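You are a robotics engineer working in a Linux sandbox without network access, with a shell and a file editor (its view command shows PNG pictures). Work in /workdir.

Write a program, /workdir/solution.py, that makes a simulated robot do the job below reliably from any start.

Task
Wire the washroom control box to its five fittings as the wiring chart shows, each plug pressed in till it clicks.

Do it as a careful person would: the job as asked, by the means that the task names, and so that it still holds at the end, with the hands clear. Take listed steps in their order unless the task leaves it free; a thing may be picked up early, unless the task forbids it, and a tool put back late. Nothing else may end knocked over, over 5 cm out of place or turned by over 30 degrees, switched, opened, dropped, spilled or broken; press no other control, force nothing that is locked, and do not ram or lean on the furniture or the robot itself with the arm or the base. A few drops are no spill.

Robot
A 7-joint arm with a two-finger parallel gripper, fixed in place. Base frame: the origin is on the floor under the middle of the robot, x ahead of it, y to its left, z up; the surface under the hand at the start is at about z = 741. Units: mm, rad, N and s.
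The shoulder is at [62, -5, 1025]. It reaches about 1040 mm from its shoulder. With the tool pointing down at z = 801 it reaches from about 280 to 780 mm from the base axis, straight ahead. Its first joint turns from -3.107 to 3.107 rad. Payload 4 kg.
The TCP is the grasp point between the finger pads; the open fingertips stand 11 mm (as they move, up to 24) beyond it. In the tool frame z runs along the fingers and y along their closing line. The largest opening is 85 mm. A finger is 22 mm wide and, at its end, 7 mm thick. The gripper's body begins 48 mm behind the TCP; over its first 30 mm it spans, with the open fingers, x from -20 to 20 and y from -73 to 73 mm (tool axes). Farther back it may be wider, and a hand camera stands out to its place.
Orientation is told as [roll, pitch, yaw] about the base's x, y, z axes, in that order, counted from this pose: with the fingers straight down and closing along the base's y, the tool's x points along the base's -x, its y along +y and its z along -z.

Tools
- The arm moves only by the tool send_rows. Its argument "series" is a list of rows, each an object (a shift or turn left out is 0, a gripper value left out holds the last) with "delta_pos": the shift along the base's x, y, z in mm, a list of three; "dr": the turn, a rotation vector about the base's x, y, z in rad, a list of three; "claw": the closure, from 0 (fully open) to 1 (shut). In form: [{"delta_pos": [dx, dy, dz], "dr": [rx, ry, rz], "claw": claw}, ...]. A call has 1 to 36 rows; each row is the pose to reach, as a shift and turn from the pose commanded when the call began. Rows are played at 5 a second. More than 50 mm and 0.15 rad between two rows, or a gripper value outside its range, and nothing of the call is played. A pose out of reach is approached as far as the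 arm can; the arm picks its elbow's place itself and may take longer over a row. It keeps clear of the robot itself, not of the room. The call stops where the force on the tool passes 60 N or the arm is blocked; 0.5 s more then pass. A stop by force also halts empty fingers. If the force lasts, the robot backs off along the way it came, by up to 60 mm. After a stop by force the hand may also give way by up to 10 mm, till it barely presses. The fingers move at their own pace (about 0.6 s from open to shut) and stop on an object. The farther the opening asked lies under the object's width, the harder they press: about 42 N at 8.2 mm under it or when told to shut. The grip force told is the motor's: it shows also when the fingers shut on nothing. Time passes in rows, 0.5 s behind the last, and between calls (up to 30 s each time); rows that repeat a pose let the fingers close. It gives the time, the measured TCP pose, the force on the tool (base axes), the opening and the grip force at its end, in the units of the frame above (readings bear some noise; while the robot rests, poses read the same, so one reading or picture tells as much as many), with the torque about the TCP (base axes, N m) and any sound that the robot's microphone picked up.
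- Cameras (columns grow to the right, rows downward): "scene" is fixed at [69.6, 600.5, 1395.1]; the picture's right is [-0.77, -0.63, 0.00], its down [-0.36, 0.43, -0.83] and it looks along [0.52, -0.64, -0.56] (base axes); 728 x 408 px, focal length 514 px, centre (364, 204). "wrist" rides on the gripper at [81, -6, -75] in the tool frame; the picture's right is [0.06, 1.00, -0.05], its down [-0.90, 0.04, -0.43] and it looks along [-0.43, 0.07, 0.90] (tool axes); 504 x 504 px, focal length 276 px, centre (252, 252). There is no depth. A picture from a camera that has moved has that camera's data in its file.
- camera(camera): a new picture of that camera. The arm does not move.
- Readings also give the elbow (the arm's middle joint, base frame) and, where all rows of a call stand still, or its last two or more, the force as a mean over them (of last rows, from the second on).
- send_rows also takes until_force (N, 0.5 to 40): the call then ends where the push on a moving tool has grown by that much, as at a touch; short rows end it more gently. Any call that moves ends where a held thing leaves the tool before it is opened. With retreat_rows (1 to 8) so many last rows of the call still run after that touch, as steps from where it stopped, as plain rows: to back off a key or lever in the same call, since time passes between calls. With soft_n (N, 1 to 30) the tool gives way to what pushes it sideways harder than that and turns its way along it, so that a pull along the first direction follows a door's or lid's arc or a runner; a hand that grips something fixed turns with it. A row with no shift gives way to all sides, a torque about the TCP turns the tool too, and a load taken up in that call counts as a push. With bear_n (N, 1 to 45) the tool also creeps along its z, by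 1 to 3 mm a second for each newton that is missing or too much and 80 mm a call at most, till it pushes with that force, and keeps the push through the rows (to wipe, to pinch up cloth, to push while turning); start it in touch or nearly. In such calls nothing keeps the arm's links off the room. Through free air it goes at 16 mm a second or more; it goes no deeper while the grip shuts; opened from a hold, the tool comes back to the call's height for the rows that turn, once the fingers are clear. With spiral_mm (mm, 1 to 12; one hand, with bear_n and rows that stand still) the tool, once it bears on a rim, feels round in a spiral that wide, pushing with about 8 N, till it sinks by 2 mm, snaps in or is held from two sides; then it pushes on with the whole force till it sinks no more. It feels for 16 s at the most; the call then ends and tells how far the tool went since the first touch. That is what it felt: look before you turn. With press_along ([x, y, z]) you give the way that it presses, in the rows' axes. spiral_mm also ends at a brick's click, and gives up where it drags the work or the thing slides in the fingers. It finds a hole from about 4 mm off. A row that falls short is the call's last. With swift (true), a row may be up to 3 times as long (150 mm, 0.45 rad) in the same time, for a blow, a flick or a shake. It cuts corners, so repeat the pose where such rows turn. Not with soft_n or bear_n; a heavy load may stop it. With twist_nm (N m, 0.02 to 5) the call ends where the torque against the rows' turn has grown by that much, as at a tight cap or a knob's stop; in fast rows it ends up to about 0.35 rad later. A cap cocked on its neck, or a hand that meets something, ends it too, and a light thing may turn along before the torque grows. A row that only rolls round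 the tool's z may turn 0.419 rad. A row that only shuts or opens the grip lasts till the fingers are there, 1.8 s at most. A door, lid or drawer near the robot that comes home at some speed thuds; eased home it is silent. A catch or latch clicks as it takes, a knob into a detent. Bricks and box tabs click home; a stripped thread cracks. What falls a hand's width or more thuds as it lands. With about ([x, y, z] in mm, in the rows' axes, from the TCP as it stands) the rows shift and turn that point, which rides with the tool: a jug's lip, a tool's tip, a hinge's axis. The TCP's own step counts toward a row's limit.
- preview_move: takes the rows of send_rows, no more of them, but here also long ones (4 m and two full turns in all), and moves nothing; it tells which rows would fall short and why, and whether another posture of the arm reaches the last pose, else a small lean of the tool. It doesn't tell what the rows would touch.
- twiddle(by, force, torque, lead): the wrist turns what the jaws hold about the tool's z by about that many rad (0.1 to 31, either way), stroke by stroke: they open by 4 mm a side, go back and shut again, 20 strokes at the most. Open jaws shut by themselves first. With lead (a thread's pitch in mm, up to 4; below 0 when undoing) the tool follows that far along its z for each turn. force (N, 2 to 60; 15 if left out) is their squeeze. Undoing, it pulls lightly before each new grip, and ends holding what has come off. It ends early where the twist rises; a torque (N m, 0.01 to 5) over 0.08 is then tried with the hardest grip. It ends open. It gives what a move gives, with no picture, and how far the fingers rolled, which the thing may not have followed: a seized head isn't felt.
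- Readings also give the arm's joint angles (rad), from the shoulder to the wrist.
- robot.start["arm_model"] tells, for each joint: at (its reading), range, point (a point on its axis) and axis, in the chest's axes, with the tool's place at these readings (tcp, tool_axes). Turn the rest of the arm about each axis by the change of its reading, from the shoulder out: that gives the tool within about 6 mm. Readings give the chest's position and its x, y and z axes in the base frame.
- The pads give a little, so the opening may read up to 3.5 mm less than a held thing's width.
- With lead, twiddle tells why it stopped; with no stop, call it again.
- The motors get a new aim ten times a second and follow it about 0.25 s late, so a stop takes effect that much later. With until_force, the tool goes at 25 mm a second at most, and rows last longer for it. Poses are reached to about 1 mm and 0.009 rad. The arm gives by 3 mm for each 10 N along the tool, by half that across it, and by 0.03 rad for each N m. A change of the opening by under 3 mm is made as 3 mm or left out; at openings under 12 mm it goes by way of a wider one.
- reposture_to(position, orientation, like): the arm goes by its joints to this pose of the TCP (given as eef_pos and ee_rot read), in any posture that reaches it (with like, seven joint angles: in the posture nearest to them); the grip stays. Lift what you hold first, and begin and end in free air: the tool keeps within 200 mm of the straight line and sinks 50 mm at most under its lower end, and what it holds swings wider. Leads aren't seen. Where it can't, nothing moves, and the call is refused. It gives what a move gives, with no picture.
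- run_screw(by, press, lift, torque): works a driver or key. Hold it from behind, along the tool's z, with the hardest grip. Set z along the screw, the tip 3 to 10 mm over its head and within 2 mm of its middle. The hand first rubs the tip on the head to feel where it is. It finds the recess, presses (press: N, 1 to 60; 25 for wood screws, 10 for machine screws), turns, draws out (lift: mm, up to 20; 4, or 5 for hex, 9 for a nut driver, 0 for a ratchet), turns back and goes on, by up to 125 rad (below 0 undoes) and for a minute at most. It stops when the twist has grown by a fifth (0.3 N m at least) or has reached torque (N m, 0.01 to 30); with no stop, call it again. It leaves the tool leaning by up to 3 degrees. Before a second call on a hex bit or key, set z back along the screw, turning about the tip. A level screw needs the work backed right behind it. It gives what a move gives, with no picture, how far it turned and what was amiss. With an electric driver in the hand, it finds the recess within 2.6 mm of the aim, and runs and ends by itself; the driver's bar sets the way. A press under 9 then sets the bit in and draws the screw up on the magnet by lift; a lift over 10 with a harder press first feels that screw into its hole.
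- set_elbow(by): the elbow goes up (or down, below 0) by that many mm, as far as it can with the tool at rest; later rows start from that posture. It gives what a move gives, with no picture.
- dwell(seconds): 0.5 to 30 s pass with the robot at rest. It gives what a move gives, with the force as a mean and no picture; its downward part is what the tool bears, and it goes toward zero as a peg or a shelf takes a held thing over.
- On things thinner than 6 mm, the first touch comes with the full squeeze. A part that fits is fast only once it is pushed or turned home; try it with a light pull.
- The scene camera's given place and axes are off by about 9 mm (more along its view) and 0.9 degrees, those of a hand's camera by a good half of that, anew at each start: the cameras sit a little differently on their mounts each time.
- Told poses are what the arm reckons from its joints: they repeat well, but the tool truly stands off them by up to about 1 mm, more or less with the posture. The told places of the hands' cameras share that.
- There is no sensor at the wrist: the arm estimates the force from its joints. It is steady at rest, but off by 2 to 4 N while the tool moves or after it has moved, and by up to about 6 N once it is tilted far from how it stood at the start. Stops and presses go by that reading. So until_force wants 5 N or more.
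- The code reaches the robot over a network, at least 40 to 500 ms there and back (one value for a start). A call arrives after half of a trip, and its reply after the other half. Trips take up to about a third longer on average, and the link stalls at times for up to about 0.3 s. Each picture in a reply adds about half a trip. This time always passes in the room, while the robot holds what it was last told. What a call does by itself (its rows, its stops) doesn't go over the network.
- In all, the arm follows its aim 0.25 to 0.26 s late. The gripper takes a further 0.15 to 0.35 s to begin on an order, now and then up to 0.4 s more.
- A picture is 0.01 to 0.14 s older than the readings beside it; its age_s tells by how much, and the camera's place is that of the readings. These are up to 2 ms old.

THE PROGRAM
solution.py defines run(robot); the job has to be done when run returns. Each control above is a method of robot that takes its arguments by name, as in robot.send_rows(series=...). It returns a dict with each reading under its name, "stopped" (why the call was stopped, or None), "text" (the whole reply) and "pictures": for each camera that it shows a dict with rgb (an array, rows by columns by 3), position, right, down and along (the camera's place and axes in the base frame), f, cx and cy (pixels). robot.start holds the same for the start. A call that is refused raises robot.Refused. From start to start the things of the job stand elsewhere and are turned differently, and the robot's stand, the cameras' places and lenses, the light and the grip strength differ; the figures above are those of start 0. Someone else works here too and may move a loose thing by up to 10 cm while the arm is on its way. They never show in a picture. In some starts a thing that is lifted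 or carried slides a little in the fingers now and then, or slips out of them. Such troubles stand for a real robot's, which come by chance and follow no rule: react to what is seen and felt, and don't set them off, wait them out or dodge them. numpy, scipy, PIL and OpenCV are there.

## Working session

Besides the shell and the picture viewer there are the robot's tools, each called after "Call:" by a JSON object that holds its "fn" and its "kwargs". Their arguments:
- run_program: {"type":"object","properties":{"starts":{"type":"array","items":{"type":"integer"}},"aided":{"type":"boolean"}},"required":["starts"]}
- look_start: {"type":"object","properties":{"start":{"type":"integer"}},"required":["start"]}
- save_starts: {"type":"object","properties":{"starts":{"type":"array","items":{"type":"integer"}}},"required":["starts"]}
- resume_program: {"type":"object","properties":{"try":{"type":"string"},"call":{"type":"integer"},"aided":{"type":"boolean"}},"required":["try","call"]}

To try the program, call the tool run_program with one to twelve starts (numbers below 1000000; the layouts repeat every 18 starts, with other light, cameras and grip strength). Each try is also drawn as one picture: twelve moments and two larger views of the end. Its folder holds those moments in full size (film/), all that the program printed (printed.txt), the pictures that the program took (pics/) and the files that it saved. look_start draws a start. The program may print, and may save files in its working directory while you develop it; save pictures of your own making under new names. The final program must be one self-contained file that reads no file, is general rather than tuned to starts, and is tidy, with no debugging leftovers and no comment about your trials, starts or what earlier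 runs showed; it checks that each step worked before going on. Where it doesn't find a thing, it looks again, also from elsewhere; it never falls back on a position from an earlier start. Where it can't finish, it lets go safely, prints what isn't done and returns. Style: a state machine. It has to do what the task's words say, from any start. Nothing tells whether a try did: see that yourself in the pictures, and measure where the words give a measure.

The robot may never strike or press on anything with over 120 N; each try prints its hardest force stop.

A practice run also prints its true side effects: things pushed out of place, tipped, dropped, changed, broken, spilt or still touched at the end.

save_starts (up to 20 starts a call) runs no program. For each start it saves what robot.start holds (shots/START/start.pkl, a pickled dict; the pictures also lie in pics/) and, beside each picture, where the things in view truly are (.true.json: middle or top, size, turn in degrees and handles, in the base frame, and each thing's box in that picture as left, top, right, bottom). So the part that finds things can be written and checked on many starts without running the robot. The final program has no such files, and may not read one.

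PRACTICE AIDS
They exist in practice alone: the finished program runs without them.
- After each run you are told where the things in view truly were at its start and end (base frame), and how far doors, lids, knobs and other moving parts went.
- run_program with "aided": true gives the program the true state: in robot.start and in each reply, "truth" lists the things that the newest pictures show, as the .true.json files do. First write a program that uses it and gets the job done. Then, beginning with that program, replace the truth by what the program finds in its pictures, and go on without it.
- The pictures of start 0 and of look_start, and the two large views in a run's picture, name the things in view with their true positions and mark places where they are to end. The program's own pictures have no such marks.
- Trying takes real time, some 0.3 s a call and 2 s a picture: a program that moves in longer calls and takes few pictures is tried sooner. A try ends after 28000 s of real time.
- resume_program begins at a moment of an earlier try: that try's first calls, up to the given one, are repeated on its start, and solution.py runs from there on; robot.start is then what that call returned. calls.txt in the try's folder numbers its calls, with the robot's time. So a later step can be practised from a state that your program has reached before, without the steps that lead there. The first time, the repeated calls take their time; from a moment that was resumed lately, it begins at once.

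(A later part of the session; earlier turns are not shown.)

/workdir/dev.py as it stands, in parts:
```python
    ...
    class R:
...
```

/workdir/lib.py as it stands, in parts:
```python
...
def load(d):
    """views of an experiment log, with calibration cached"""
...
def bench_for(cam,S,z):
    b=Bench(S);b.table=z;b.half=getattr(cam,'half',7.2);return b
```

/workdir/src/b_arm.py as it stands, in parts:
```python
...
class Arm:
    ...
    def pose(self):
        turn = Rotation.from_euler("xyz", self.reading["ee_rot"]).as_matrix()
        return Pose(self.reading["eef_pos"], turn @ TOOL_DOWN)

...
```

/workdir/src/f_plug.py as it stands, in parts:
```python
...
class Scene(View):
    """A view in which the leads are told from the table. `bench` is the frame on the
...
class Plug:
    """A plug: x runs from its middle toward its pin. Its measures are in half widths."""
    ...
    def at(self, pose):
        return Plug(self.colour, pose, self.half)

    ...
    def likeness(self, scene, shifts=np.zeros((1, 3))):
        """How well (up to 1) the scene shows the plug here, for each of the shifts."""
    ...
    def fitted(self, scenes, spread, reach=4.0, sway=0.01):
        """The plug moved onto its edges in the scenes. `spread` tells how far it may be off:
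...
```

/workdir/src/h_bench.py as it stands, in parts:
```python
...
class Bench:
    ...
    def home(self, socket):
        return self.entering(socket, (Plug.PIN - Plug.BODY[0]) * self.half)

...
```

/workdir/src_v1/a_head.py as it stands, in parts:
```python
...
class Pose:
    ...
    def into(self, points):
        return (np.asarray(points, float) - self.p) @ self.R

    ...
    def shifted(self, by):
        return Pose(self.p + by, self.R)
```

```bash
cd /workdir && cat src/f_plug.py src/g_chart.py
```

```text
# ---------------------------------------------------------------- leads and plugs

HUES = {"red": 0, "yellow": 47, "green": 120, "blue": 220}
COLOURS = (*HUES, "black")


def colour_strengths(tint):
    """For each lead colour, how clearly (from 0 to over 1) each pixel has it. `tint` is the picture
    divided by the colour of its pale ground."""
    hue, saturation, value = cv2.split(cv2.cvtColor(tint.astype(np.float32), cv2.COLOR_RGB2HSV))
    vivid = np.maximum(saturation * value / np.maximum(value, 0.45) - 0.1, 0) / 0.42
    strengths = {colour: vivid * np.clip((30 - np.abs((hue - centre + 180) % 360 - 180)) / 14, 0, 1)
                 for colour, centre in HUES.items()}
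    dark = np.clip((0.72 - value) / 0.42, 0, 1)
    return dict(strengths, black=dark * np.clip(2.2 - 3 * vivid, 0, 1), any=np.maximum(vivid, dark))


class Scene(View):
    """A view in which the leads are told from the table. `bench` is the frame on the
    table under the sockets."""

    def __init__(self, view, bench, margin=2.0):
        vars(self).update(vars(view))
        self.open = self.clear(margin)
        pixels = np.stack(np.meshgrid(*map(np.arange, self.open.shape[::-1])), axis=-1)
        ahead = bench.into(self.on_level(pixels, bench.p[2]))[..., 0]
        table = (ahead < -20) & (ahead > -420) & (self.open > 0)
        rgb = cv2.GaussianBlur(self.rgb.astype(np.float32), (0, 0), 0.5) + 1
        usual = np.median(rgb[table if table.sum() > 500 else self.open > 0], axis=0)
        low, high = (rgb / usual).min(axis=2), (rgb / usual).max(axis=2)
        bare = (table & (low > 0.6) & (low > 0.82 * high)).astype(np.float32)[..., None]
        ground = ((cv2.blur(rgb * bare, (61, 61)) + 0.01 * usual)
                  / (cv2.blur(bare, (61, 61))[..., None] + 0.01))
        self.strength = colour_strengths(rgb / ground)

    def read(self, image, points):
        """The image's values where it shows these points."""
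        pixels = self.project(points)
        return ndimage.map_coordinates(image, [pixels[..., 1], pixels[..., 0]], np.float32, order=1)

    def shows(self, points):
        return self.read(self.open, points) > 0.99

    def has(self, colour, points):
        """How surely (0 to 1) the picture has the colour at these points."""
        return np.clip(2.5 * self.read(self.strength[colour], points) - 0.75, 0, 1)


class Plug:
    """A plug: x runs from its middle toward its pin. Its measures are in half widths."""

    BODY, PIN, ROUNDING = np.array([1.82, 1.0, 1.0]), 3.2, 0.3

    def __init__(self, colour, pose, half=7.4):
        self.colour, self.pose, self.half = colour, pose, half

    def at(self, pose):
        return Plug(self.colour, pose, self.half)

    @property
    def yaw(self):
        return np.arctan2(self.pose.R[1, 0], self.pose.R[0, 0])

    @property
    def slope(self):
        return np.arcsin(self.pose.R[2, 0])

    @property
    def roll(self):
        """How far it is rolled off its nearest face."""
        return wrap(4 * np.arctan2(self.pose.R[2, 1], self.pose.R[2, 2])) / 4

    def extent(self, direction):
        """How far the body reaches from its middle in this direction."""
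        return self.half * (np.abs(direction @ self.pose.R) @ (self.BODY - self.ROUNDING) + self.ROUNDING)

    def hides(self, points, eye, margin=0.0):
        """Which of the points the body stands in front of or behind, seen from `eye`."""
        eye = self.pose.into(eye)
        rays = self.pose.into(points) - eye + 1e-9
        ends = [(side * (self.BODY * self.half + margin) - eye) / rays for side in (1, -1)]
        return np.minimum(*ends).max(axis=-1) < np.maximum(*ends).min(axis=-1)

    def outline(self, eye):
        """Points along the contour of body and boot as seen from `eye`, and their normals."""
        local = self.pose.into(eye) / self.half
        corners = box_corners(self.ROUNDING - self.BODY, self.BODY - self.ROUNDING)
        side = unit(np.cross([1.0, 1e-6, 0.0], local))
        rays = corners - local
        flat = rays @ np.transpose([side, np.cross(unit(local), side)]) / (rays @ unit(local))[:, None]
        ring = corners[cv2.convexHull((1000 * flat).astype(np.float32), returnPoints=False)[:, 0]]
        points, normals = [], []
        for a, b in zip(ring, np.roll(ring, 1, axis=0)):
            normal = np.cross(b - a, unit(a - local))
            count = int(round(3.5 * np.linalg.norm(normal)))
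            normal = unit(normal) * np.sign(normal @ a)
            for share in (np.arange(count) + 0.5) / max(count, 1):
                point = a + share * (b - a) + self.ROUNDING * normal
                if abs(point @ side) > (0.6 if point[0] < 0 else 0.35 * (local[0] > -2)):
                    points.append(point)
                    normals.append(normal)
        body = len(points)
        for x, sign in itertools.product(np.linspace(-2.1, -3.1, 5), (1, -1)):
            points.append(np.array([x, 0, 0]) + sign * side * (0.76 + 0.12 * x))
            normals.append(sign * side)
        points, normals = self.pose.out(np.array(points) * self.half), normals @ self.pose.R.T
        keep = (np.arange(len(points)) < body) | ~self.hides(points, eye)
        return points[keep], normals[keep]

    def likeness(self, scene, shifts=np.zeros((1, 3))):
        """How well (up to 1) the scene shows the plug here, for each of the shifts."""
        points, normals = self.outline(scene.pose.p)
        spine = self.pose.out(np.outer(np.linspace(-3.6, 1.4, 16), [self.half, 0, 0]))
        inside = np.vstack([points - 1.7 * normals, spine]) + shifts[:, None]
        outside = points + 2.2 * normals + shifts[:, None]
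        filled = 0.6 * scene.has(self.colour, inside) + 1.4 * scene.has("any", inside) - 1
        spilt = scene.has(self.colour, outside)
        return (np.where(scene.shows(inside), filled, 0.5).mean(axis=1)
                - 0.5 * np.where(scene.shows(outside), spilt, 0).mean(axis=1))

    def overlaps(self, other):
        return np.all(np.abs(self.pose.into(other.pose.p)[:2]) < np.array([3.0, 1.5]) * self.half)

    def fitted(self, scenes, spread, reach=4.0, sway=0.01):
        """The plug moved onto its edges in the scenes. `spread` tells how far it may be off:
        along its axes (mm), about them (rad) and in its half width (mm); `sway` how far the
        camera's place may be off in each scene."""
        plug, change = self, np.zeros(7 + 3 * len(scenes))
        prior = 1 / np.square(np.r_[spread, [sway] * 3 * len(scenes)])
        for span in np.geomspace(reach, 1.2, 7):
            steps = np.arange(-span - 2, span + 2.01, 0.25)
            slopes, gaps, weights = [], [], []
            for scene, own, offset in zip(scenes, np.eye(len(scenes)), change[7:].reshape(-1, 3)):
                points, normals = plug.outline(scene.pose.p)
                arms, points = points - plug.pose.p, points + offset
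                lines = points[:, None] + normals[:, None] * steps[:, None]
                profile = scene.read(scene.strength[self.colour], lines)
                drop = np.maximum(profile[:, :-6] - profile[:, 6:], 0)
                peak = steps[3:-3][np.argmax(drop / (1 + (steps[3:-3] / span) ** 2), axis=1)]
                near = drop ** 2 * (np.abs(steps[3:-3] - peak[:, None]) < 1.3) + 1e-9
                slopes.append(np.c_[normals @ self.pose.R, np.cross(arms, normals) @ self.pose.R,
                                    np.sum(arms * normals, axis=1) / plug.half, np.kron(own, normals)])
                gaps.append(near @ steps[3:-3] / near.sum(axis=1))
                seen = scene.shows(points + normals * (gaps[-1][:, None] + 0.5))
                grain = 0.15 + 0.3 * np.linalg.norm(plug.pose.p - scene.pose.p) / scene.f
                weights.append(seen * np.clip(4 * drop.max(axis=1) - 0.4, 0, 1) / grain ** 2)
            slopes, gaps, weights = np.vstack(slopes), np.concatenate(gaps), np.concatenate(weights)
            step = np.zeros(len(change))
            for scale in (span, span / 2, span / 3):
                weighted = slopes.T * weights / (1 + ((gaps - slopes @ step) / scale) ** 2) ** 2
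                step = np.linalg.solve(weighted @ slopes + np.diag(prior),
                                       weighted @ gaps - prior * change)
            change += step
            plug = Plug(self.colour, self.pose @ Pose(change[:3], rot(change[3:6])),
                        self.half + change[6])
        return plug


LYING = (1.5, 1.5, 0.01, 1e-3, 1e-3, 0.1, 0.05)
ANYHOW = (2, 2, 2, 0.1, 0.1, 0.1, 0.1)


def spot_plugs(scene, colour, bench, half, around, reach):
    """What may be plugs of a colour in one scene, taken to lie flat on the table within
    `reach` of the point `around`."""
    own = (scene.strength[colour] > 0.5).astype(np.uint8)
    bridge = int(7 * scene.f / (scene.pose.p[2] - bench.p[2])) | 1
    whole = cv2.morphologyEx(own, cv2.MORPH_CLOSE, np.ones((bridge, bridge), np.uint8))
    depth = cv2.distanceTransform(whole & (scene.strength["any"] > 0.4) & scene.open, cv2.DIST_L2, 5)
    pixels = np.argwhere((depth > 1.9) & (depth == ndimage.maximum_filter(depth, 5)))
    places = scene.on_level(pixels[:, ::-1], bench.p[2] + half)
    radii = depth[tuple(pixels.T)] * scene.pose.into(places)[:, 2] / scene.f
    likely = ((radii > 4.0) & (radii < 24) & (bench.into(places)[:, 0] < -10)
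              & (np.linalg.norm((places - around)[:, :2], axis=1) < reach))
    seeds, found = [], []
    for place, radius in sorted(zip(places[likely], radii[likely]), key=lambda seed: -seed[1]):
        if len(seeds) < 8 and all(np.linalg.norm(place - other) > 9 for other, _ in seeds):
            seeds.append((place, radius))
    for place, radius in seeds:
        steps = np.arange(-radius - 1, radius + 2, 2.0)
        shifts = grid(np.zeros(3), [1, 0, 0], [0, 1, 0], steps, steps).reshape(-1, 3)
        for yaw in np.arange(24) * np.pi / 12:
            plug = Plug(colour, Pose(place, rot(yaw * UP)), half)
            scores = plug.likeness(scene, shifts).reshape(len(steps), -1)
            for k in np.flatnonzero(scores == ndimage.maximum_filter(scores, 7)):
                found.append((scores.flat[k], plug.at(plug.pose.shifted(shifts[k]))))
    return [plug.fitted([scene], LYING, 2.0) for _, plug in distinct(found, 0.45)]


def find_plugs(scenes, colour, bench, half, around=None):
    """The loose plugs of a colour as (likeness, plug) pairs, the best first. Each is fitted
    to the scene that it was spotted in and to the nearest other one."""
    found = []
    for scene in scenes:
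        area = (scene.pose.p, 0.9 * (scene.pose.p[2] - bench.p[2])) if around is None else (around, 60)
        for plug in spot_plugs(scene, colour, bench, half, *area):
            others = [other for other in scenes if other is not scene and other.shows(plug.pose.p[None])[0]]
            pair = [scene] + sorted(others, key=lambda s: np.linalg.norm(s.pose.p - plug.pose.p))[:1]
            ray, heights = scene.pose.p - plug.pose.p, np.arange(0, 46, 1.5)
            shifts = np.outer(heights, ray / ray[2])
            best = np.argmax(plug.likeness(pair[-1], shifts) - 0.004 * heights)
            plug = plug.at(plug.pose.shifted(shifts[best])).fitted(pair, ANYHOW, 2.5)
            found.append((np.mean([plug.likeness(s)[0] for s in pair]) - 0.003 * heights[best], plug))
    return distinct(found, 0.5)


def settle_plug(plug, scenes):
    """The plug fitted to scenes from several sides, with its likeness. If it does not match
    well as it is, every way that it may point is tried."""
    def rated(guess):
        guess = guess.fitted(scenes, (2, 2, 2, 0.3, 0.2, 0.2, 0.3), 2.5, sway=1.0)
        return np.mean([guess.likeness(scene)[0] for scene in scenes]), guess

    def rolled(guess):
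        return [rated(guess.at(guess.pose @ Pose(np.zeros(3), rot([roll, 0, 0])))) for roll in (0, -0.5, 0.5)]

    found = rolled(plug)
    if max(score for score, _ in found) < 0.87:
        shifts = np.array(list(itertools.product(np.arange(-9, 10, 3.0), repeat=3)))
        guesses = []
        for yaw, slope in itertools.product(np.arange(16) * np.pi / 8, (-1.1, -0.7, -0.35, 0, 0.35)):
            guess = plug.at(Pose(plug.pose.p, pointing(yaw, slope)))
            scores = np.mean([guess.likeness(scene, shifts) for scene in scenes], axis=0)
            guesses.append((scores.max(), guess.at(guess.pose.shifted(shifts[scores.argmax()]))))
        for _, guess in sorted(guesses, key=lambda pair: -pair[0])[:4]:
            found += rolled(guess)
    return max(found, key=lambda pair: pair[0])


def distinct(found, least):
    """The best of each group of overlapping (likeness, plug) pairs."""
    kept = []
    for score, plug in sorted(found, key=lambda pair: -pair[0]):
        if score > least and not any(plug.overlaps(other) or other.overlaps(plug) for _, other in kept):
            kept.append((score, plug))
    return kept

# ---------------------------------------------------------------- the wiring chart

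def chart_rows(view):
    """For each colour, the pictures of the two fields that its bar joins on the chart;
    None unless the view shows all five bars."""
    rgb = cv2.GaussianBlur(view.rgb[::-1, ::-1].astype(np.float32), (0, 0), 0.5) + 1
    middle = rgb[tuple(slice(size // 2 - 40, size // 2 + 90) for size in rgb.shape[:2])].reshape(-1, 3)
    paper = np.median(middle[middle.min(axis=1) >= np.percentile(middle.min(axis=1), 60)], axis=0)
    strengths, bars = colour_strengths(rgb / paper), {}
    for colour in HUES:
        thin = cv2.morphologyEx(strengths[colour], cv2.MORPH_TOPHAT, np.ones((17, 1), np.uint8))
        labels, _ = ndimage.label(thin > 0.4)
        longest = 60
        for label in np.flatnonzero(np.bincount(labels.ravel()) > 150)[1:]:
            pixels = np.argwhere(labels == label)[:, ::-1].astype(float)
            along = unit(np.array([1, np.polyfit(*pixels.T, 1)[0]]))
            places, aside = ((pixels - pixels.mean(axis=0)) @ way for way in (along, along[::-1] * [-1, 1]))
            if np.ptp(places) > longest and aside.std() < 0.022 * np.ptp(places) and along[0] > 0.9:
                longest = np.ptp(places)
                bars[colour] = pixels.mean(axis=0) + np.outer([places.min(), places.max()], along)
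    if len(bars) < len(HUES):
        return None
    order = sorted(bars, key=lambda colour: bars[colour][0, 1])
    to_picture = cv2.getPerspectiveTransform(np.float32([[0, 0], [1, 0], [0, 1], [1, 1]]),
                                             np.float32([*bars[order[0]], *bars[order[-1]]]))

    def field(image, columns, rows):
        places = grid(np.zeros(2), [1, 0], [0, 1], columns, rows)
        return sample(image, cv2.perspectiveTransform(places, to_picture))

    levels = {colour: cv2.perspectiveTransform(bars[colour][None], np.linalg.inv(to_picture))[0, :, 1].mean()
              for colour in order}
    taken = np.array(list(levels.values()))
    pitch = np.diff(taken).min()
    free = [level for level in np.r_[taken - pitch, taken + pitch] if np.abs(taken - level).min() > pitch / 2]
    darkness = [field(strengths["black"], np.linspace(0, 1, 50), level + pitch * np.linspace(-0.12, 0.12, 7))
                .max(axis=0).mean() for level in free]
    if not 0.2 < pitch < 0.4 or max(darkness) < 0.6:
        return None
    levels["black"] = free[np.argmax(darkness)]
    rows = pitch * np.arange(-0.45, 0.45, 1 / 50)
    return {colour: [field(rgb.mean(axis=2), np.arange(*span, 1 / 240), level + rows)
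                     for span in ((-0.35, 0), (1, 1.65))] for colour, level in levels.items()}


def socket_label(views, row, socket):
    """The lettering above a socket, dark on pale, from the view that shows it best."""
    points = grid(socket, -row.R[:, 1], -UP, np.arange(-40, 40.1, 0.5), np.arange(-28, -9, 0.5))
    view = max(views, key=lambda view: sample(view.clear(), view.project(points)).mean() ** 20
               * (socket - view.pose.p) @ row.R[:, 0] / np.sum((socket - view.pose.p) ** 2))
    patch = sample(cv2.GaussianBlur(view.grey, (0, 0), 0.5), view.project(points))
    centre = patch.shape[1] // 2
    patch -= np.median(patch[[0, 1, 2, -3, -2, -1]], axis=0)
    patch *= -np.sign(patch[:, centre - 20:centre + 20].mean())
    ink = patch < 0.45 * patch[:, centre - 20:centre + 20].min()
    words, _ = ndimage.label(ndimage.maximum_filter1d(ink.any(axis=0), 11))
    columns = np.flatnonzero(words == words[centre])
    lines = np.flatnonzero(ndimage.maximum_filter1d(ink[:, columns].any(axis=1), 5))
    return patch[np.ix_(lines, columns)] if len(lines) else patch


def lettering_match(label, field):
    """The best correlation of the label with a part of the field, at any likely size."""
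    best = 0.0
    for height, stretch in itertools.product(range(18, 36), np.linspace(0.84, 1.2, 10)):
        width = int(height * stretch * label.shape[1] / label.shape[0])
        if 0 < width < field.shape[1]:
            match = cv2.matchTemplate(field, cv2.resize(label, (width, height)), cv2.TM_CCOEFF_NORMED)
            best = max(best, match.max())
    return best


def read_chart(view, labels):
    """For each colour, the numbers of the two sockets that the chart gives it; None if the
    view leaves a doubt."""
    rows = chart_rows(view)
    if rows is None:
        return None
    match = np.array([[lettering_match(label, field) for label in labels]
                      for fields in rows.values() for field in fields])
    ends, sockets = linear_sum_assignment(match, maximize=True)
    if match[ends, sockets].min() < 0.7:
        return None
    return dict(zip(rows, sockets.reshape(-1, 2).tolist()))
```

```bash
cd /workdir && cat src/i_plan.py; cat dg.py; cat ed.py; cat o.sh
```

```text
# ---------------------------------------------------------------- planning

# `for_socket` tells if the plug can be plugged in as it is then held.
Grasp = collections.namedtuple("Grasp", "tool opening for_socket")
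# The held plug's socket, the place for the other plug and the way the cord is drawn from there.
Landing = collections.namedtuple("Landing", "socket place way")


def trace_cord(plug, scenes, table, length):
    """Frames every 8 mm along the plug's cord from the boot on, with x pointing back to the plug."""
    images = [cv2.GaussianBlur(0.7 * np.minimum(scene.strength[plug.colour], 1.2)
                               + 0.3 * np.minimum(scene.strength["any"], 1), (0, 0), 1.0) for scene in scenes]
    point, yaw, slope = plug.pose.out([-Plug.PIN * plug.half, 0, 0]), plug.yaw, plug.slope
    turns = np.array(list(itertools.product(np.linspace(-0.7, 0.7, 19), np.linspace(-0.4, 0.4, 9))))
    frames = []
    for _ in range(length // 8):
        yaws, slopes = (turns + [yaw, 0.8 * slope]).T
        ways = np.c_[np.cos(yaws) * np.cos(slopes), np.sin(yaws) * np.cos(slopes), np.sin(slopes)]
        ahead = point - ways[:, None] * np.array([4.0, 8.0, 12.0, 16.0])[:, None]
        ahead[..., 2] = np.maximum(ahead[..., 2], table + 2.3)
        seen = [scene.read(image, ahead) for scene, image in zip(scenes, images) if scene.shows(ahead).all()]
        support = np.mean(seen, axis=(0, 2)) if seen else np.zeros(len(turns))
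        best = np.argmax(support - 0.3 * np.sum(turns ** 2, axis=1))
        if support[best] < 0.22:
            break
        point, yaw, slope = ahead[best, 1], yaws[best], slopes[best]
        frames.append(Pose(point, rot(yaw * UP)))
    return frames


def lead_length(leads, scenes, table):
    """The usual length of these leads, each given by its two plugs, from one's boot to the other's tip."""
    lengths = []
    for plug, other in (pair for plugs in leads for pair in itertools.permutations(plugs)):
        route = np.array([plug.pose.p] + [frame.p for frame in trace_cord(plug, scenes, table, 640)])
        gaps = np.linalg.norm((route - other.pose.p)[:, :2], axis=1)
        lengths.append(8 * np.argmax(gaps < gaps.min() + 4) + Plug.PIN * plug.half)
    return np.median(lengths)


def clutter(plug, scenes, middle, table):
    """Points on a 2 mm lattice around `middle` that leads take up, but for the plug's body,
    and for each whether it has the plug's colour."""
    steps = np.arange(-36, 37, 2.0)
    points = np.stack(np.meshgrid(middle[0] + steps, middle[1] + steps, table + np.arange(3, 56, 2.0)), -1)
    points = points.reshape(-1, 3)
    for scene in scenes:
        points = points[(scene.has("any", points) > 0.7) | ~scene.shows(points)]
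    votes = np.zeros((len(COLOURS), len(points)))
    for scene in scenes:
        eye = scene.pose.p
        seen = np.array([scene.has(colour, points) > 0.7 for colour in COLOURS]) & scene.shows(points)
        on_plug = plug.hides(points, eye, 1.5) & seen[COLOURS.index(plug.colour)]
        before = np.linalg.norm(points - eye, axis=1) < np.linalg.norm(plug.pose.p - eye)
        votes += np.where(on_plug, -9.0 * before, seen)
    taken = votes.max(axis=0) >= max(2, len(scenes) - 1)
    return points[taken], votes.argmax(axis=0)[taken] == COLOURS.index(plug.colour)


def jaws_at(frame, along, turn, lean, depth, opening):
    """The tool's pose with the fingertips' middle at `along` on the frame's x axis and their
    lowest corner `depth` under it, when they have shut to `opening`."""
    axes = tool_axes(turn, lean)
    tips = np.array([along, 0, 11 * abs(np.sin(lean)) - depth])
    return frame @ Pose(tips - axes[:, 2] * tip_reach(opening), axes)


def obstruction(tool, opening, width, points, own):
    """How much of the clutter is in the way of the fingers or would end up between them."""
    x, y, z = tool.into(points).T
    y, above = np.abs(y), tip_reach(opening) - z
    swept = (np.abs(x) < 12) & (above > -0.5) & (y < opening / 2 + np.clip(7 + 0.35 * above, 7, 14))
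    return np.sum(swept & ~(own & (y < width / 2 + 2.5)))


def rank_grasps(plug, scenes, bench):
    """Ways to take the plug as (cost, grasp) pairs: square on its body, to plug it in, or
    askew or by its cord, to lay it somewhere better."""
    width, height = 2 * plug.extent(heading(plug.yaw + np.pi / 2)), plug.pose.p[2] - bench.table
    level = Pose(plug.pose.p, rot(plug.yaw * UP))
    sloped = Pose(plug.pose.p, pointing(plug.yaw, plug.slope))
    around = clutter(plug, scenes, plug.pose.p, bench.table)
    ranked = []

    def offer(cost, tool, opening, thickness, for_socket, near):
        cost += 0.25 * obstruction(tool, opening, thickness, *near)
        ranked.append((cost, Grasp(tool, opening, for_socket)))

    for along, lean, depth, room in itertools.product((-1, -6, 3), (0.25, 0.37, 0.5), (5.2, 1.6), (10, 6)):
        cost = (0.3 * abs(along + 1) + 4 * (lean - 0.25) + 0.1 * (10 - room) + 12 * abs(plug.slope)
                + (depth < 5) * (4 * lean + 10 * abs(plug.roll)))
        offer(cost, jaws_at(sloped, along, 0, lean, depth, width), width + room, width, True, around)
    leans, flips = (0.25, 0.0, 0.5), (0, np.pi)
    for along, turn, flip, lean in itertools.product((0, -12, 14), (0, -0.5, 0.5, -0.9, 0.9), flips, leans):
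        span = width * np.cos(turn) + 2 * width * abs(np.sin(turn))
        if not (along and turn):
            tool = jaws_at(level, along, turn + flip, lean, min(height - 5.5, 5), width)
            offer(5 + 0.05 * abs(along) + 4 * abs(turn) + 0.3 * flip + abs(lean - 0.2), tool, span + 7, width, False, around)
    boot = Pose(plug.pose.out([-Plug.BODY[0] * plug.half - 13, 0, 0]), level.R)
    for k, frame in enumerate([boot] + trace_cord(plug, scenes, bench.table, 112)[1::2]):
        near = clutter(plug, scenes, frame.p, bench.table)
        for flip, lean in itertools.product(flips, leans):
            tool = jaws_at(frame, 0, flip, lean, min(frame.p[2] - bench.table - 0.5, 7), 4)
            offer(6.5 + k + 0.3 * flip + 6 * lean, tool, 15, 6, False, near)
    return sorted(ranked, key=lambda pair: pair[0])


def cover(scenes, colour, points):
    """How surely each point has the colour in the nearest scene that shows it; NaN where none does."""
    distances = [np.linalg.norm(points - scene.pose.p, axis=-1) + 9999 * ~scene.shows(points) for scene in scenes]
    layers = np.array([np.where(scene.shows(points), scene.has(colour, points), np.nan) for scene in scenes])
    return np.take_along_axis(layers, np.argmin(distances, axis=0)[None], 0)[0]


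def free_places(scenes, bench, way, lifted=None):
    """Points of the table in front of the board, and how much bare table a plug that lay
    there along `way` would have around it, once the lead of the colour `lifted` is gone."""
    frame = bench.frame
    local = grid(np.zeros(3), [0, 1, 0], [1, 0, 0], np.arange(-450, 450, 2.0), np.arange(-380, -30, 2.0))
    points = frame.out(local)
    bare = cover(scenes, "any", points) < 0.2
    if lifted:
        bare |= ndimage.binary_dilation(cover(scenes, lifted, points) > 0.2, iterations=3)
    for socket in frame.into(bench.sockets[list(bench.seated)]):
        bare &= (np.abs(local[..., 1] - socket[1]) > 12) | (local[..., 0] < -110)
    room = 2 * ndimage.distance_transform_edt(np.pad(bare, 1))[1:-1, 1:-1]
    room = np.min([ndimage.shift(room, step * (way @ frame.R)[:2], order=0) for step in range(-15, 16, 5)], axis=0)
    return points[:-30:5, ::5].reshape(-1, 3), room[:-30:5, ::5].ravel()


def rank_landings(scenes, bench, colour, sockets):
    """Ways to lower a hanging lead, the best first."""
    ranked, ahead = [], bench.row.R[:, 0]
    for (first, second), slant in itertools.product(itertools.permutations(sockets), (0.35, 0.8)):
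        own, other = bench.sockets[[first, second]]
        along = unit((own - other) * [1, 1, 0])
        way = np.cos(slant) * along - np.sin(slant) * ahead
        places, room = free_places(scenes, bench, way, colour)
        merit = (np.minimum(room, 40) - 0.06 * np.linalg.norm(places - (other - 130 * ahead), axis=1)
                 - 0.2 * np.maximum(70 - (own - places) @ along, 0)
                 - 0.3 * np.maximum(np.linalg.norm(own - places, axis=1) - 330, 0))
        ranked += [(merit[k], Landing(first, places[k], way)) for k in np.argsort(-merit)[:90:3]]
    return [landing for _, landing in sorted(ranked, key=lambda pair: -pair[0])]


def burdens(plug, scenes, bench):
    """For each colour, how much its lead hinders gripping and lifting the plug: by lying
    close to its body, or across its cord, the worse the nearer to the boot."""
    edge, normals = plug.outline(plug.pose.p + 300 * UP)
    around = edge[:, None] + normals[:, None] * np.arange(4, 15, 2.0)[:, None]
    frames = trace_cord(plug, scenes, bench.table, int(bench.length) - 20)
    spine = np.vstack([plug.pose.out(np.outer(np.arange(12, -24, -2), [1, 0, 0])),
                       *(frame.out(np.outer([6, 4, 2, 0], [1, 0, 0])) for frame in frames)])
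    hidden = cover(scenes, plug.colour, spine) < 0.5
    harm = np.interp(2 * np.arange(len(spine)), (70, 120), (2.5, 1.0))
    return {colour: 6 * np.nan_to_num(cover(scenes, colour, around)).mean()
            + np.max(harm * hidden * (cover(scenes, colour, spine) > 0.9)) for colour in COLOURS}


def screened(plug, sockets, bench):
    """How much the cords that come out of these sockets are in the way to the plug."""
    x, y, _ = bench.frame.into(plug.pose.p)
    aside = bench.frame.into(bench.sockets[list(sockets)])[:, 1] - y
    return np.exp(-(aside / 35) ** 2).sum() * np.interp(x, (-220, -80), (0.5, 1.5))


def choose_plug(loose, wanted, misses, scenes, bench):
    """The plug to go on with: the easiest one of the lead that comes first in that order of
    the leads in which they are least in each other's way."""
    burden = {plug: burdens(plug, scenes, bench) for plugs in loose.values() for plug in plugs}
    screen = {plug: {colour: screened(plug, wanted[colour], bench) for colour in loose} for plug in burden}
    given = {plug: screened(plug, bench.seated, bench) + 0.2 * abs(wrap(plug.yaw - bench.yaw))
             + np.interp(bench.frame.into(plug.pose.p)[0], (-70, -30), (0, 0.5))
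             + sum(np.linalg.norm(miss.p - plug.pose.p) < 45 for miss in misses) for plug in burden}

    def cost(plug, wired=()):
        return given[plug] + sum((screen if colour in wired else burden)[plug][colour] for colour in COLOURS)

    def trouble(order):
        costs = [[cost(plug, order[:turn]) for plug in loose[colour]] for turn, colour in enumerate(order)]
        return sum(min(ends) + 0.2 * max(ends) for ends in costs)

    return min(loose[min(itertools.permutations(loose), key=trouble)[0]], key=cost)
import sys,glob,re
for d in sorted(glob.glob(f'runs/{sys.argv[1]}_start*')):
    s='';cur=None
    for l in open(d+'/out.txt'):
        m=re.match(r'(\d+)s #(\d+)-\d+ cpu \d+ (\w+)>(\w+) ?(.*)',l)
        if not m:
            if 'Traceback' in l: s+=' CRASH'
            if 'refused' in l: s+='r'
            if 'left the' in l or 'held thing' in l: s+='!'
            if ': shed' in l: s+='~'
            if 'thud' in l: s+='THUD'
            if "'until_force': 9" in l: s+='^'
            if 'bear_n' in l: s+='s'
            if "'until_force': 38" in l: s+='p'
            if re.match(r' +\. (rows|swing) \{\}',l): s+='?'
            continue
        t,i,a,b,x=m.groups()
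        if a=='choose' and b=='INSPECT':
            k=x.split()[0]
            if k!=cur: s+=f' {k[:3]}{k[-1]}#{i}:';cur=k
        elif a=='inspect' and b!='PICK': s+='i'
        elif a=='pick': s+={'CARRY':'','TAKE_UP':'','LAY_DOWN':'L'}.get(b,'x')
        elif a=='carry': s+={'INSERT':'','LAY_DOWN':'c'}.get(b,'D')
        elif a=='insert': s+={'RELEASE':'+','LAY_DOWN':'J'}.get(b,'D')
        elif a=='unplug': s+='U' if b=='LIFT_CLEAR' else 'u'
        elif a=='lift_clear': s+='H' if b=='PAY_OUT' else 'h'
        elif a=='pay_out': s+='' if b=='CARRY' else 'o'
        elif a=='take_up': s+='t' if b=='LAY_DOWN' else ''
        elif a=='check': s+=' CHECK'
        elif a not in('inspect','release','lay_down','finish','choose') and b=='FINISH': s+=' FAIL '+a
    print(d[5:],t+'s',s)
def sub(f,*pairs):
    s=open(f).read()
    for a,b in pairs:
        assert s.count(a)==1,(f,a,s.count(a))
        s=s.replace(a,b)
    open(f,'w').write(s)
def between(f,a,b,new):
    s=open(f).read();i=s.index(a);j=s.index(b,i+1) if b else len(s);open(f,'w').write(s[:i]+new+s[j:])
# o.sh start fromPic toPic : log lines of the latest run of a start
d=$(ls -d runs/*_start$1 | tail -1)
awk -v a=$2 -v b=$3 '/^[0-9]+s #/{split(substr($2,2),q,"-");n=q[2]} n>=a && n<=b' $d/out.txt | sed -e 's/ cpu [0-9]*//' -e "s/{'until_force': /u/" -e "s/{'bear_n': /b/" -e 's/the force on the tool c[a-z]*//' -e 's/  */ /g' -e 's/None//g' -e 's/rows //' | cut -c1-${4:-190}
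```

```bash
cd /workdir && python3 dg.py 017; python3 dg.py 016; ls runs | tail -20; cat lib.py; cat exp7.py
```

```text
017_start19 1119s  yel7#17:Hsp+sp+ bla5#31:Hsp+ bla1#40:s+ red3#49:Hsp+ red0#58:s+ gre4#67:Hsp+s+ blu6#85:Hs+ blu9#94:s+ CHECK
017_start21 1429s  bla5#17:HsssJHsp+s+ yel7#36:Hsp+sp+ red3#54:~Hs+sp+ gre4#72:Hsp+sp+ blu6#90:Hsp+ blu9#99:sp+ CHECK
017_start23 1171s  blu6#17:Hsp+ blu9#22:sp+ red3#31:Hs+ red0#40:sp+ bla5#49:Hsss+s+ gre4#67:Hs+s+ yel7#85:Hsp+sp+ CHECK
017_start25 1258s  bla5#17:Hs+sp+ red3#31:Hssp+ red0#40:s+ gre4#49:Hs+sssp+ yel7#67:Hs+s+ blu6#85:Hsp+ blu9#94:s+ CHECK
017_start26 1161s  yel7#17:Hsp+ yel8#22:s+ bla5#31:Hs+s+ blu6#49:Hs+ blu9#58:sp+ red3#67:Hsp+ red0#76:s+ gre4#85:Hs+ gre2#94:s+ CHECK
017_start31 1385s  yel7#17:Hs+ yel8#22:s+ bla5#31:Hsp+s+ red3#49:~Hs+ red0#58:sp+ gre4#67:Hsp+xLsp+ blu6#97:Hsp+ blu9#106:s+ CHECK
017_start32 1173s  red3#17:Hs+sp+ bla5#31:Hs+sp+ gre4#49:Hsp+s+ yel7#67:Hsp+ yel8#76:sp+ blu6#85:LHs+ blu9#98:s+ CHECK
017_start35 1229s  yel7#17:Hsp+ yel8#22:Lsp+ bla5#35:Hsp+s+ red3#53:~rrHrrrsp+ red0#62:sp+ gre4#71:Hs+s+ blu6#89:L^Hs+ blu9#102:s+ CHECK
016_start10 1243s  red3#18:xHs+sss+ bla5#32:xHTHUD^sp+Lsp+ yel7#54:xHs+ yel8#63:sp+ gre4#72:xHs+sp+ blu6#90:xHs+ blu9#98:s+ CHECK
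016_start9 1490s  bla5#17:xHs+sp+ blu6#31:xHs+ blu9#40:s+ red3#49:x^h^L^xHsp+ red0#66:s+ gre4#75:LxHs+s+ yel7#97:x^h^LxHs+s+ CHECK
013_start13
013_start14
013_start2
013_start3
013_start7
013_start9
014_start9
015_start9
016_start10
016_start9
017_start19
017_start21
017_start23
017_start25
017_start26
017_start31
017_start32
017_start35
018_start20
018_start21
import glob,pickle,numpy as np
np.set_printoptions(precision=2,suppress=True,linewidth=200)
exec(''.join(open(f).read() for f in sorted(glob.glob('/workdir/src/*.py'))))
class Fake:
    def __init__(s,start): s.start=start
def cam_for(start):
    r=Fake(start);a=Arm(r);return Camera(r,a)
import os
def load(d):
    """views of an experiment log, with calibration cached"""
    start,log=pickle.load(open(d+'/log.pkl','rb'));cam=cam_for(start)
    if 'rgb' not in log[0][1]:
        F=sorted(glob.glob(d+'/pics/*_wrist.png'),key=lambda f:int(f.split('/')[-1].split('_')[0]))[1:]
        if len(F)!=len(log): print('pics',len(F),'log',len(log))
        log=log[:len(F)]
        for f,l in zip(F,log): l[1]['rgb']=cv2.imread(f)[...,::-1]
    V=[View(cam,p,r['gripper_width']) for t,p,r in log]
    for v,(t,p,r) in zip(V,log): v.tag=t;v.truth=r.get('truth')
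    if not os.path.exists(d+'/cal.pkl'):
        W=[v for v in V if v.tag=='wide'];row=find_socket_row(W,np.arange(720,860,2.));S=list_sockets(W,row)
        S,n=calibrate(cam,[v for v in V if v.tag in('wide','near')],row,S)
        pickle.dump((S,cam.error.p,cam.error.R),open(d+'/cal.pkl','wb'))
    S,p,R=pickle.load(open(d+'/cal.pkl','rb'));cam.error=Pose(p,R)
    z=float(np.median([t['foot_top_z'][0] for t in start['truth'] if 'plug' in t['name']])) if 'truth' in start else S[0,2]-48
    if os.path.exists(d+'/table.pkl'): z,cam.half=pickle.load(open(d+'/table.pkl','rb'))
    return cam,V,S,z
def tile(ims,cols,name='v/a.png'):
    h=max(i.shape[0] for i in ims);w=max(i.shape[1] for i in ims)
    ims=[cv2.copyMakeBorder(i,0,h-i.shape[0],0,w-i.shape[1],0) for i in ims]
    while len(ims)%cols: ims.append(ims[0]*0)
    cv2.imwrite(name,np.vstack([np.hstack(ims[j:j+cols]) for j in range(0,len(ims),cols)]))
def crop(v,p,mm=40,size=300,pts=(),text='',img=None):
    c=v.project(p);s=size/(2*mm*v.f/v.pose.into(p)[2])
    M=np.array([[-s,0,size/2+s*c[0]],[0,-s,size/2+s*c[1]]])
    im=cv2.warpAffine(v.rgb[...,::-1].copy() if img is None else img,M,(size,size),flags=cv2.INTER_CUBIC)
    for P,col in pts:
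        for q in v.project(np.reshape(P,(-1,3)))@M[:,:2].T+M[:,2]: cv2.circle(im,(int(round(q[0])),int(round(q[1]))),1,col,-1)
    for i,t in enumerate(text.split('\n')): cv2.putText(im,t,(3,12+13*i),0,.4,(255,0,255),1)
    return im

def bench_for(cam,S,z):
    b=Bench(S);b.table=z;b.half=getattr(cam,'half',7.2);return b

_Job=Job
class Job(_Job):
    def push(self,force):
        NOTE(self.arm.reading['text'][:900].replace('\n',' | ')) if force>30 else 0
        self.camera.shoot()
        r=super().push(force)
        self.camera.shoot()
        return r
    def lay_down(self): return State.DONE
    def release(self):
        super().release()
        return State.UNPLUG if sum(self.tries.values())<3 else State.FINISH
```

View /workdir/start0/pics/000_scene.png

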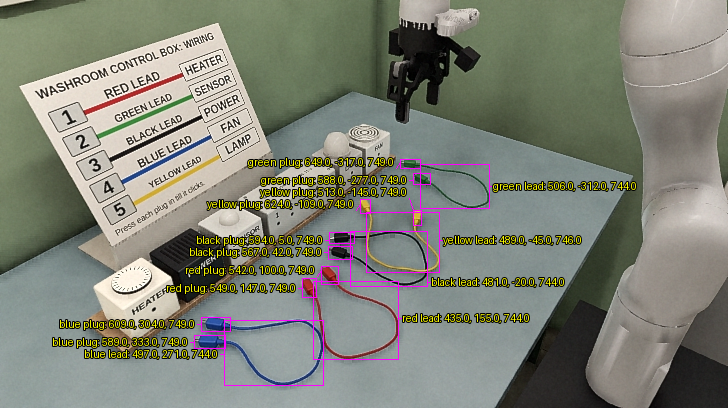

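```bash
cd /workdir && cat > t_chk.py <<'E'
from lib import *
import sys
order='red black green red green black blue yellow yellow blue'.split()
for d in sorted(glob.glob(f'runs/{sys.argv[1]}_start*')):
    cam,V,S,z=load(d);b=bench_for(cam,S,z)
    C=[v for v in V if v.tag=='check'][-10:]
    o=[]
    for k,v in enumerate(C):
        sc=Scene(v,b.frame);home=Plug(order[k],b.home(k),b.half)
        backs=np.arange(-4,16,1.0)
        L=home.likeness(sc,np.outer(-backs,b.row.R[:,0]))
        g=home.at(home.pose.shifted(-backs[L.argmax()]*b.row.R[:,0]))
        f=home.fitted([sc],(2,1,0.3,0.05,0.03,0.03,0.05))
        f2=g.fitted([sc],(2,1,0.3,0.05,0.03,0.03,0.05))
        o.append(f'{home.pose.into(f.pose.p)[0]:+.1f}/{home.pose.into(f2.pose.p)[0]:+.1f}/{f.likeness(sc)[0]:.2f}')
    print(d[9:],' '.join(o))
E
python3 t_chk.py 017; grep -h -o -E "(a |two |[0-9] )?(snap|pop|thud|click)[a-z ]*" runs/01[678]*/out.txt | sort | uniq -c
```

```text
start19 -0.1/+0.1/0.92 +5.4/+5.4/0.64 +0.1/+0.1/1.00 +0.2/+0.2/0.93 -0.0/-0.0/1.00 -0.1/-0.1/0.98 -0.0/-0.0/1.00 +0.2/+0.2/0.94 -0.0/-0.0/0.88 -0.2/-0.2/1.00
start21 -0.5/-0.5/0.99 +4.3/+4.5/0.72 -0.2/-0.2/1.00 -0.2/-0.2/1.00 -0.2/-0.2/1.00 +0.3/+0.4/0.89 -0.5/-0.5/1.00 +0.6/+0.6/0.90 +0.0/+0.0/0.91 -0.3/-0.3/1.00
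start23 +0.6/+0.6/0.99 +4.6/+4.6/0.72 -0.1/-0.1/1.00 -0.9/-0.9/1.00 +0.3/+0.3/1.00 +0.7/+0.8/0.93 -1.0/-1.0/1.00 +0.5/+0.5/0.84 +0.3/+0.3/0.86 -0.5/-0.5/1.00
start25 +0.2/+0.3/1.00 +4.8/+4.7/0.72 -0.5/-0.5/1.00 +0.3/+0.3/1.00 -1.0/-1.0/1.00 +0.3/+0.3/0.98 -0.0/-0.0/1.00 +0.5/+0.5/0.88 +0.2/+0.3/0.90 -0.2/-0.1/1.00
start26 +0.3/+0.3/1.00 +5.2/+5.1/0.68 +0.2/+0.2/1.00 +0.1/+0.1/1.00 +0.4/+0.5/1.00 +0.5/+0.5/0.87 -0.2/-0.2/1.00 +0.5/+0.5/0.83 +0.3/+0.3/0.91 -0.8/-0.9/1.00
start31 -0.2/-0.1/1.00 +4.1/+4.1/0.71 -0.2/-0.2/1.00 -0.0/+0.0/0.99 -0.0/+0.0/1.00 -0.0/-0.0/0.96 -0.0/-0.0/1.00 +0.6/+0.6/0.88 +0.5/+0.5/0.88 -0.3/-0.3/1.00
start32 -0.4/-0.4/0.97 +4.4/+4.3/0.70 -1.4/-1.4/1.00 +0.1/+0.1/0.98 -0.3/-0.3/1.00 -0.1/-0.0/0.96 -1.1/-1.1/1.00 +0.2/+0.2/0.95 +0.5/+0.5/0.96 +0.2/+0.2/1.00
start35 -1.3/-1.3/0.97 +5.7/+5.7/0.66 -1.1/-1.1/1.00 -1.4/-1.4/0.98 -1.0/-0.9/1.00 -0.1/-0.1/0.90 -0.8/-0.8/1.00 +0.1/+0.1/0.92 -0.7/-0.7/0.95 -1.6/-1.6/1.00
      2 1 pop  
      6 1 snap  
      7 1 snap row 
      2 2 pop  
      1 2 pop row 
     20 2 snap  
     14 2 snap row 
      2 3 snap  
      8 3 snap row 
     10 4 snap  
     10 4 snap row 
      2 5 snap  
      6 5 snap row 
      5 8 snap  
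      5 8 snap row 
      5 9 snap  
      7 9 snap row 
      1 9 thud  
```

```bash
cd /workdir && grep -h -E "^ +\. " runs/*/out.txt | sed -E 's/.*open [0-9.]+ //; s/\[.*//; s/[0-9.]+//g' | sort | uniq -c | sort -rn | head -20; ls runs/017_start19; head -5 runs/017_start19/calls.txt; grep -h "in hand" runs/01[67]*/out.txt | awk '{print $4}' | sort -n | tr '\n' ' '
```

```text
    204 None row : the force on the tool c 
    159 None row : the force on the tool ch 
    107 snap row : it sank and bears again, 
     84 None  
     78 snap  
     17 None stopped in row : the force on the tool changed by as much a depth 
     12 snap stopped in row : it sank and bears again, or is held from t depth 
     12 None row : it sank and bears again, 
      9 None stopped in row : the force on the tool changed by as much  depth 
      7 None stopped in row : the force on the tool changed by as much  
      7       refused it found no way there; nothing moved
      4 pop  
      1 thud  
      1 snap row : the force on the tool c 
      1 pop row : the force on the tool ch 
      1 None row : the held thing left the  
cal.pkl
calls.txt
film
film.png
log.pkl
out.txt
pics
printed.txt
solution.py
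table.pkl
1 12.4 s reposture_to
2 12.4 s camera
3 15.3 s reposture_to
4 15.4 s camera
5 18.3 s reposture_to
-2.5 -2.1 -1.7 -1.5 -1.5 -1.2 -1.1 -1.0 -1.0 -0.9 -0.9 -0.9 -0.9 -0.8 -0.8 -0.8 -0.8 -0.8 -0.8 -0.8 -0.7 -0.7 -0.6 -0.6 -0.5 -0.5 -0.5 -0.5 -0.5 -0.5 -0.5 -0.5 -0.4 -0.4 -0.4 -0.3 -0.3 -0.3 -0.3 -0.2 -0.2 -0.2 -0.2 -0.2 -0.2 -0.2 -0.2 -0.2 -0.2 -0.2 -0.1 -0.1 -0.1 -0.1 -0.1 -0.1 -0.0 -0.0 -0.0 -0.0 -0.0 -0.0 -0.0 -0.0 -0.0 -0.0 -0.0 0.0 0.0 0.1 0.1 0.1 0.2 0.2 0.2 0.2 0.2 0.2 0.2 0.3 0.3 0.3 0.3 0.3 0.3 0.3 0.3 0.4 0.4 0.4 0.6 0.6 0.6 0.6 0.8 0.8 0.9 0.9 0.9 1.2 2.2 
```

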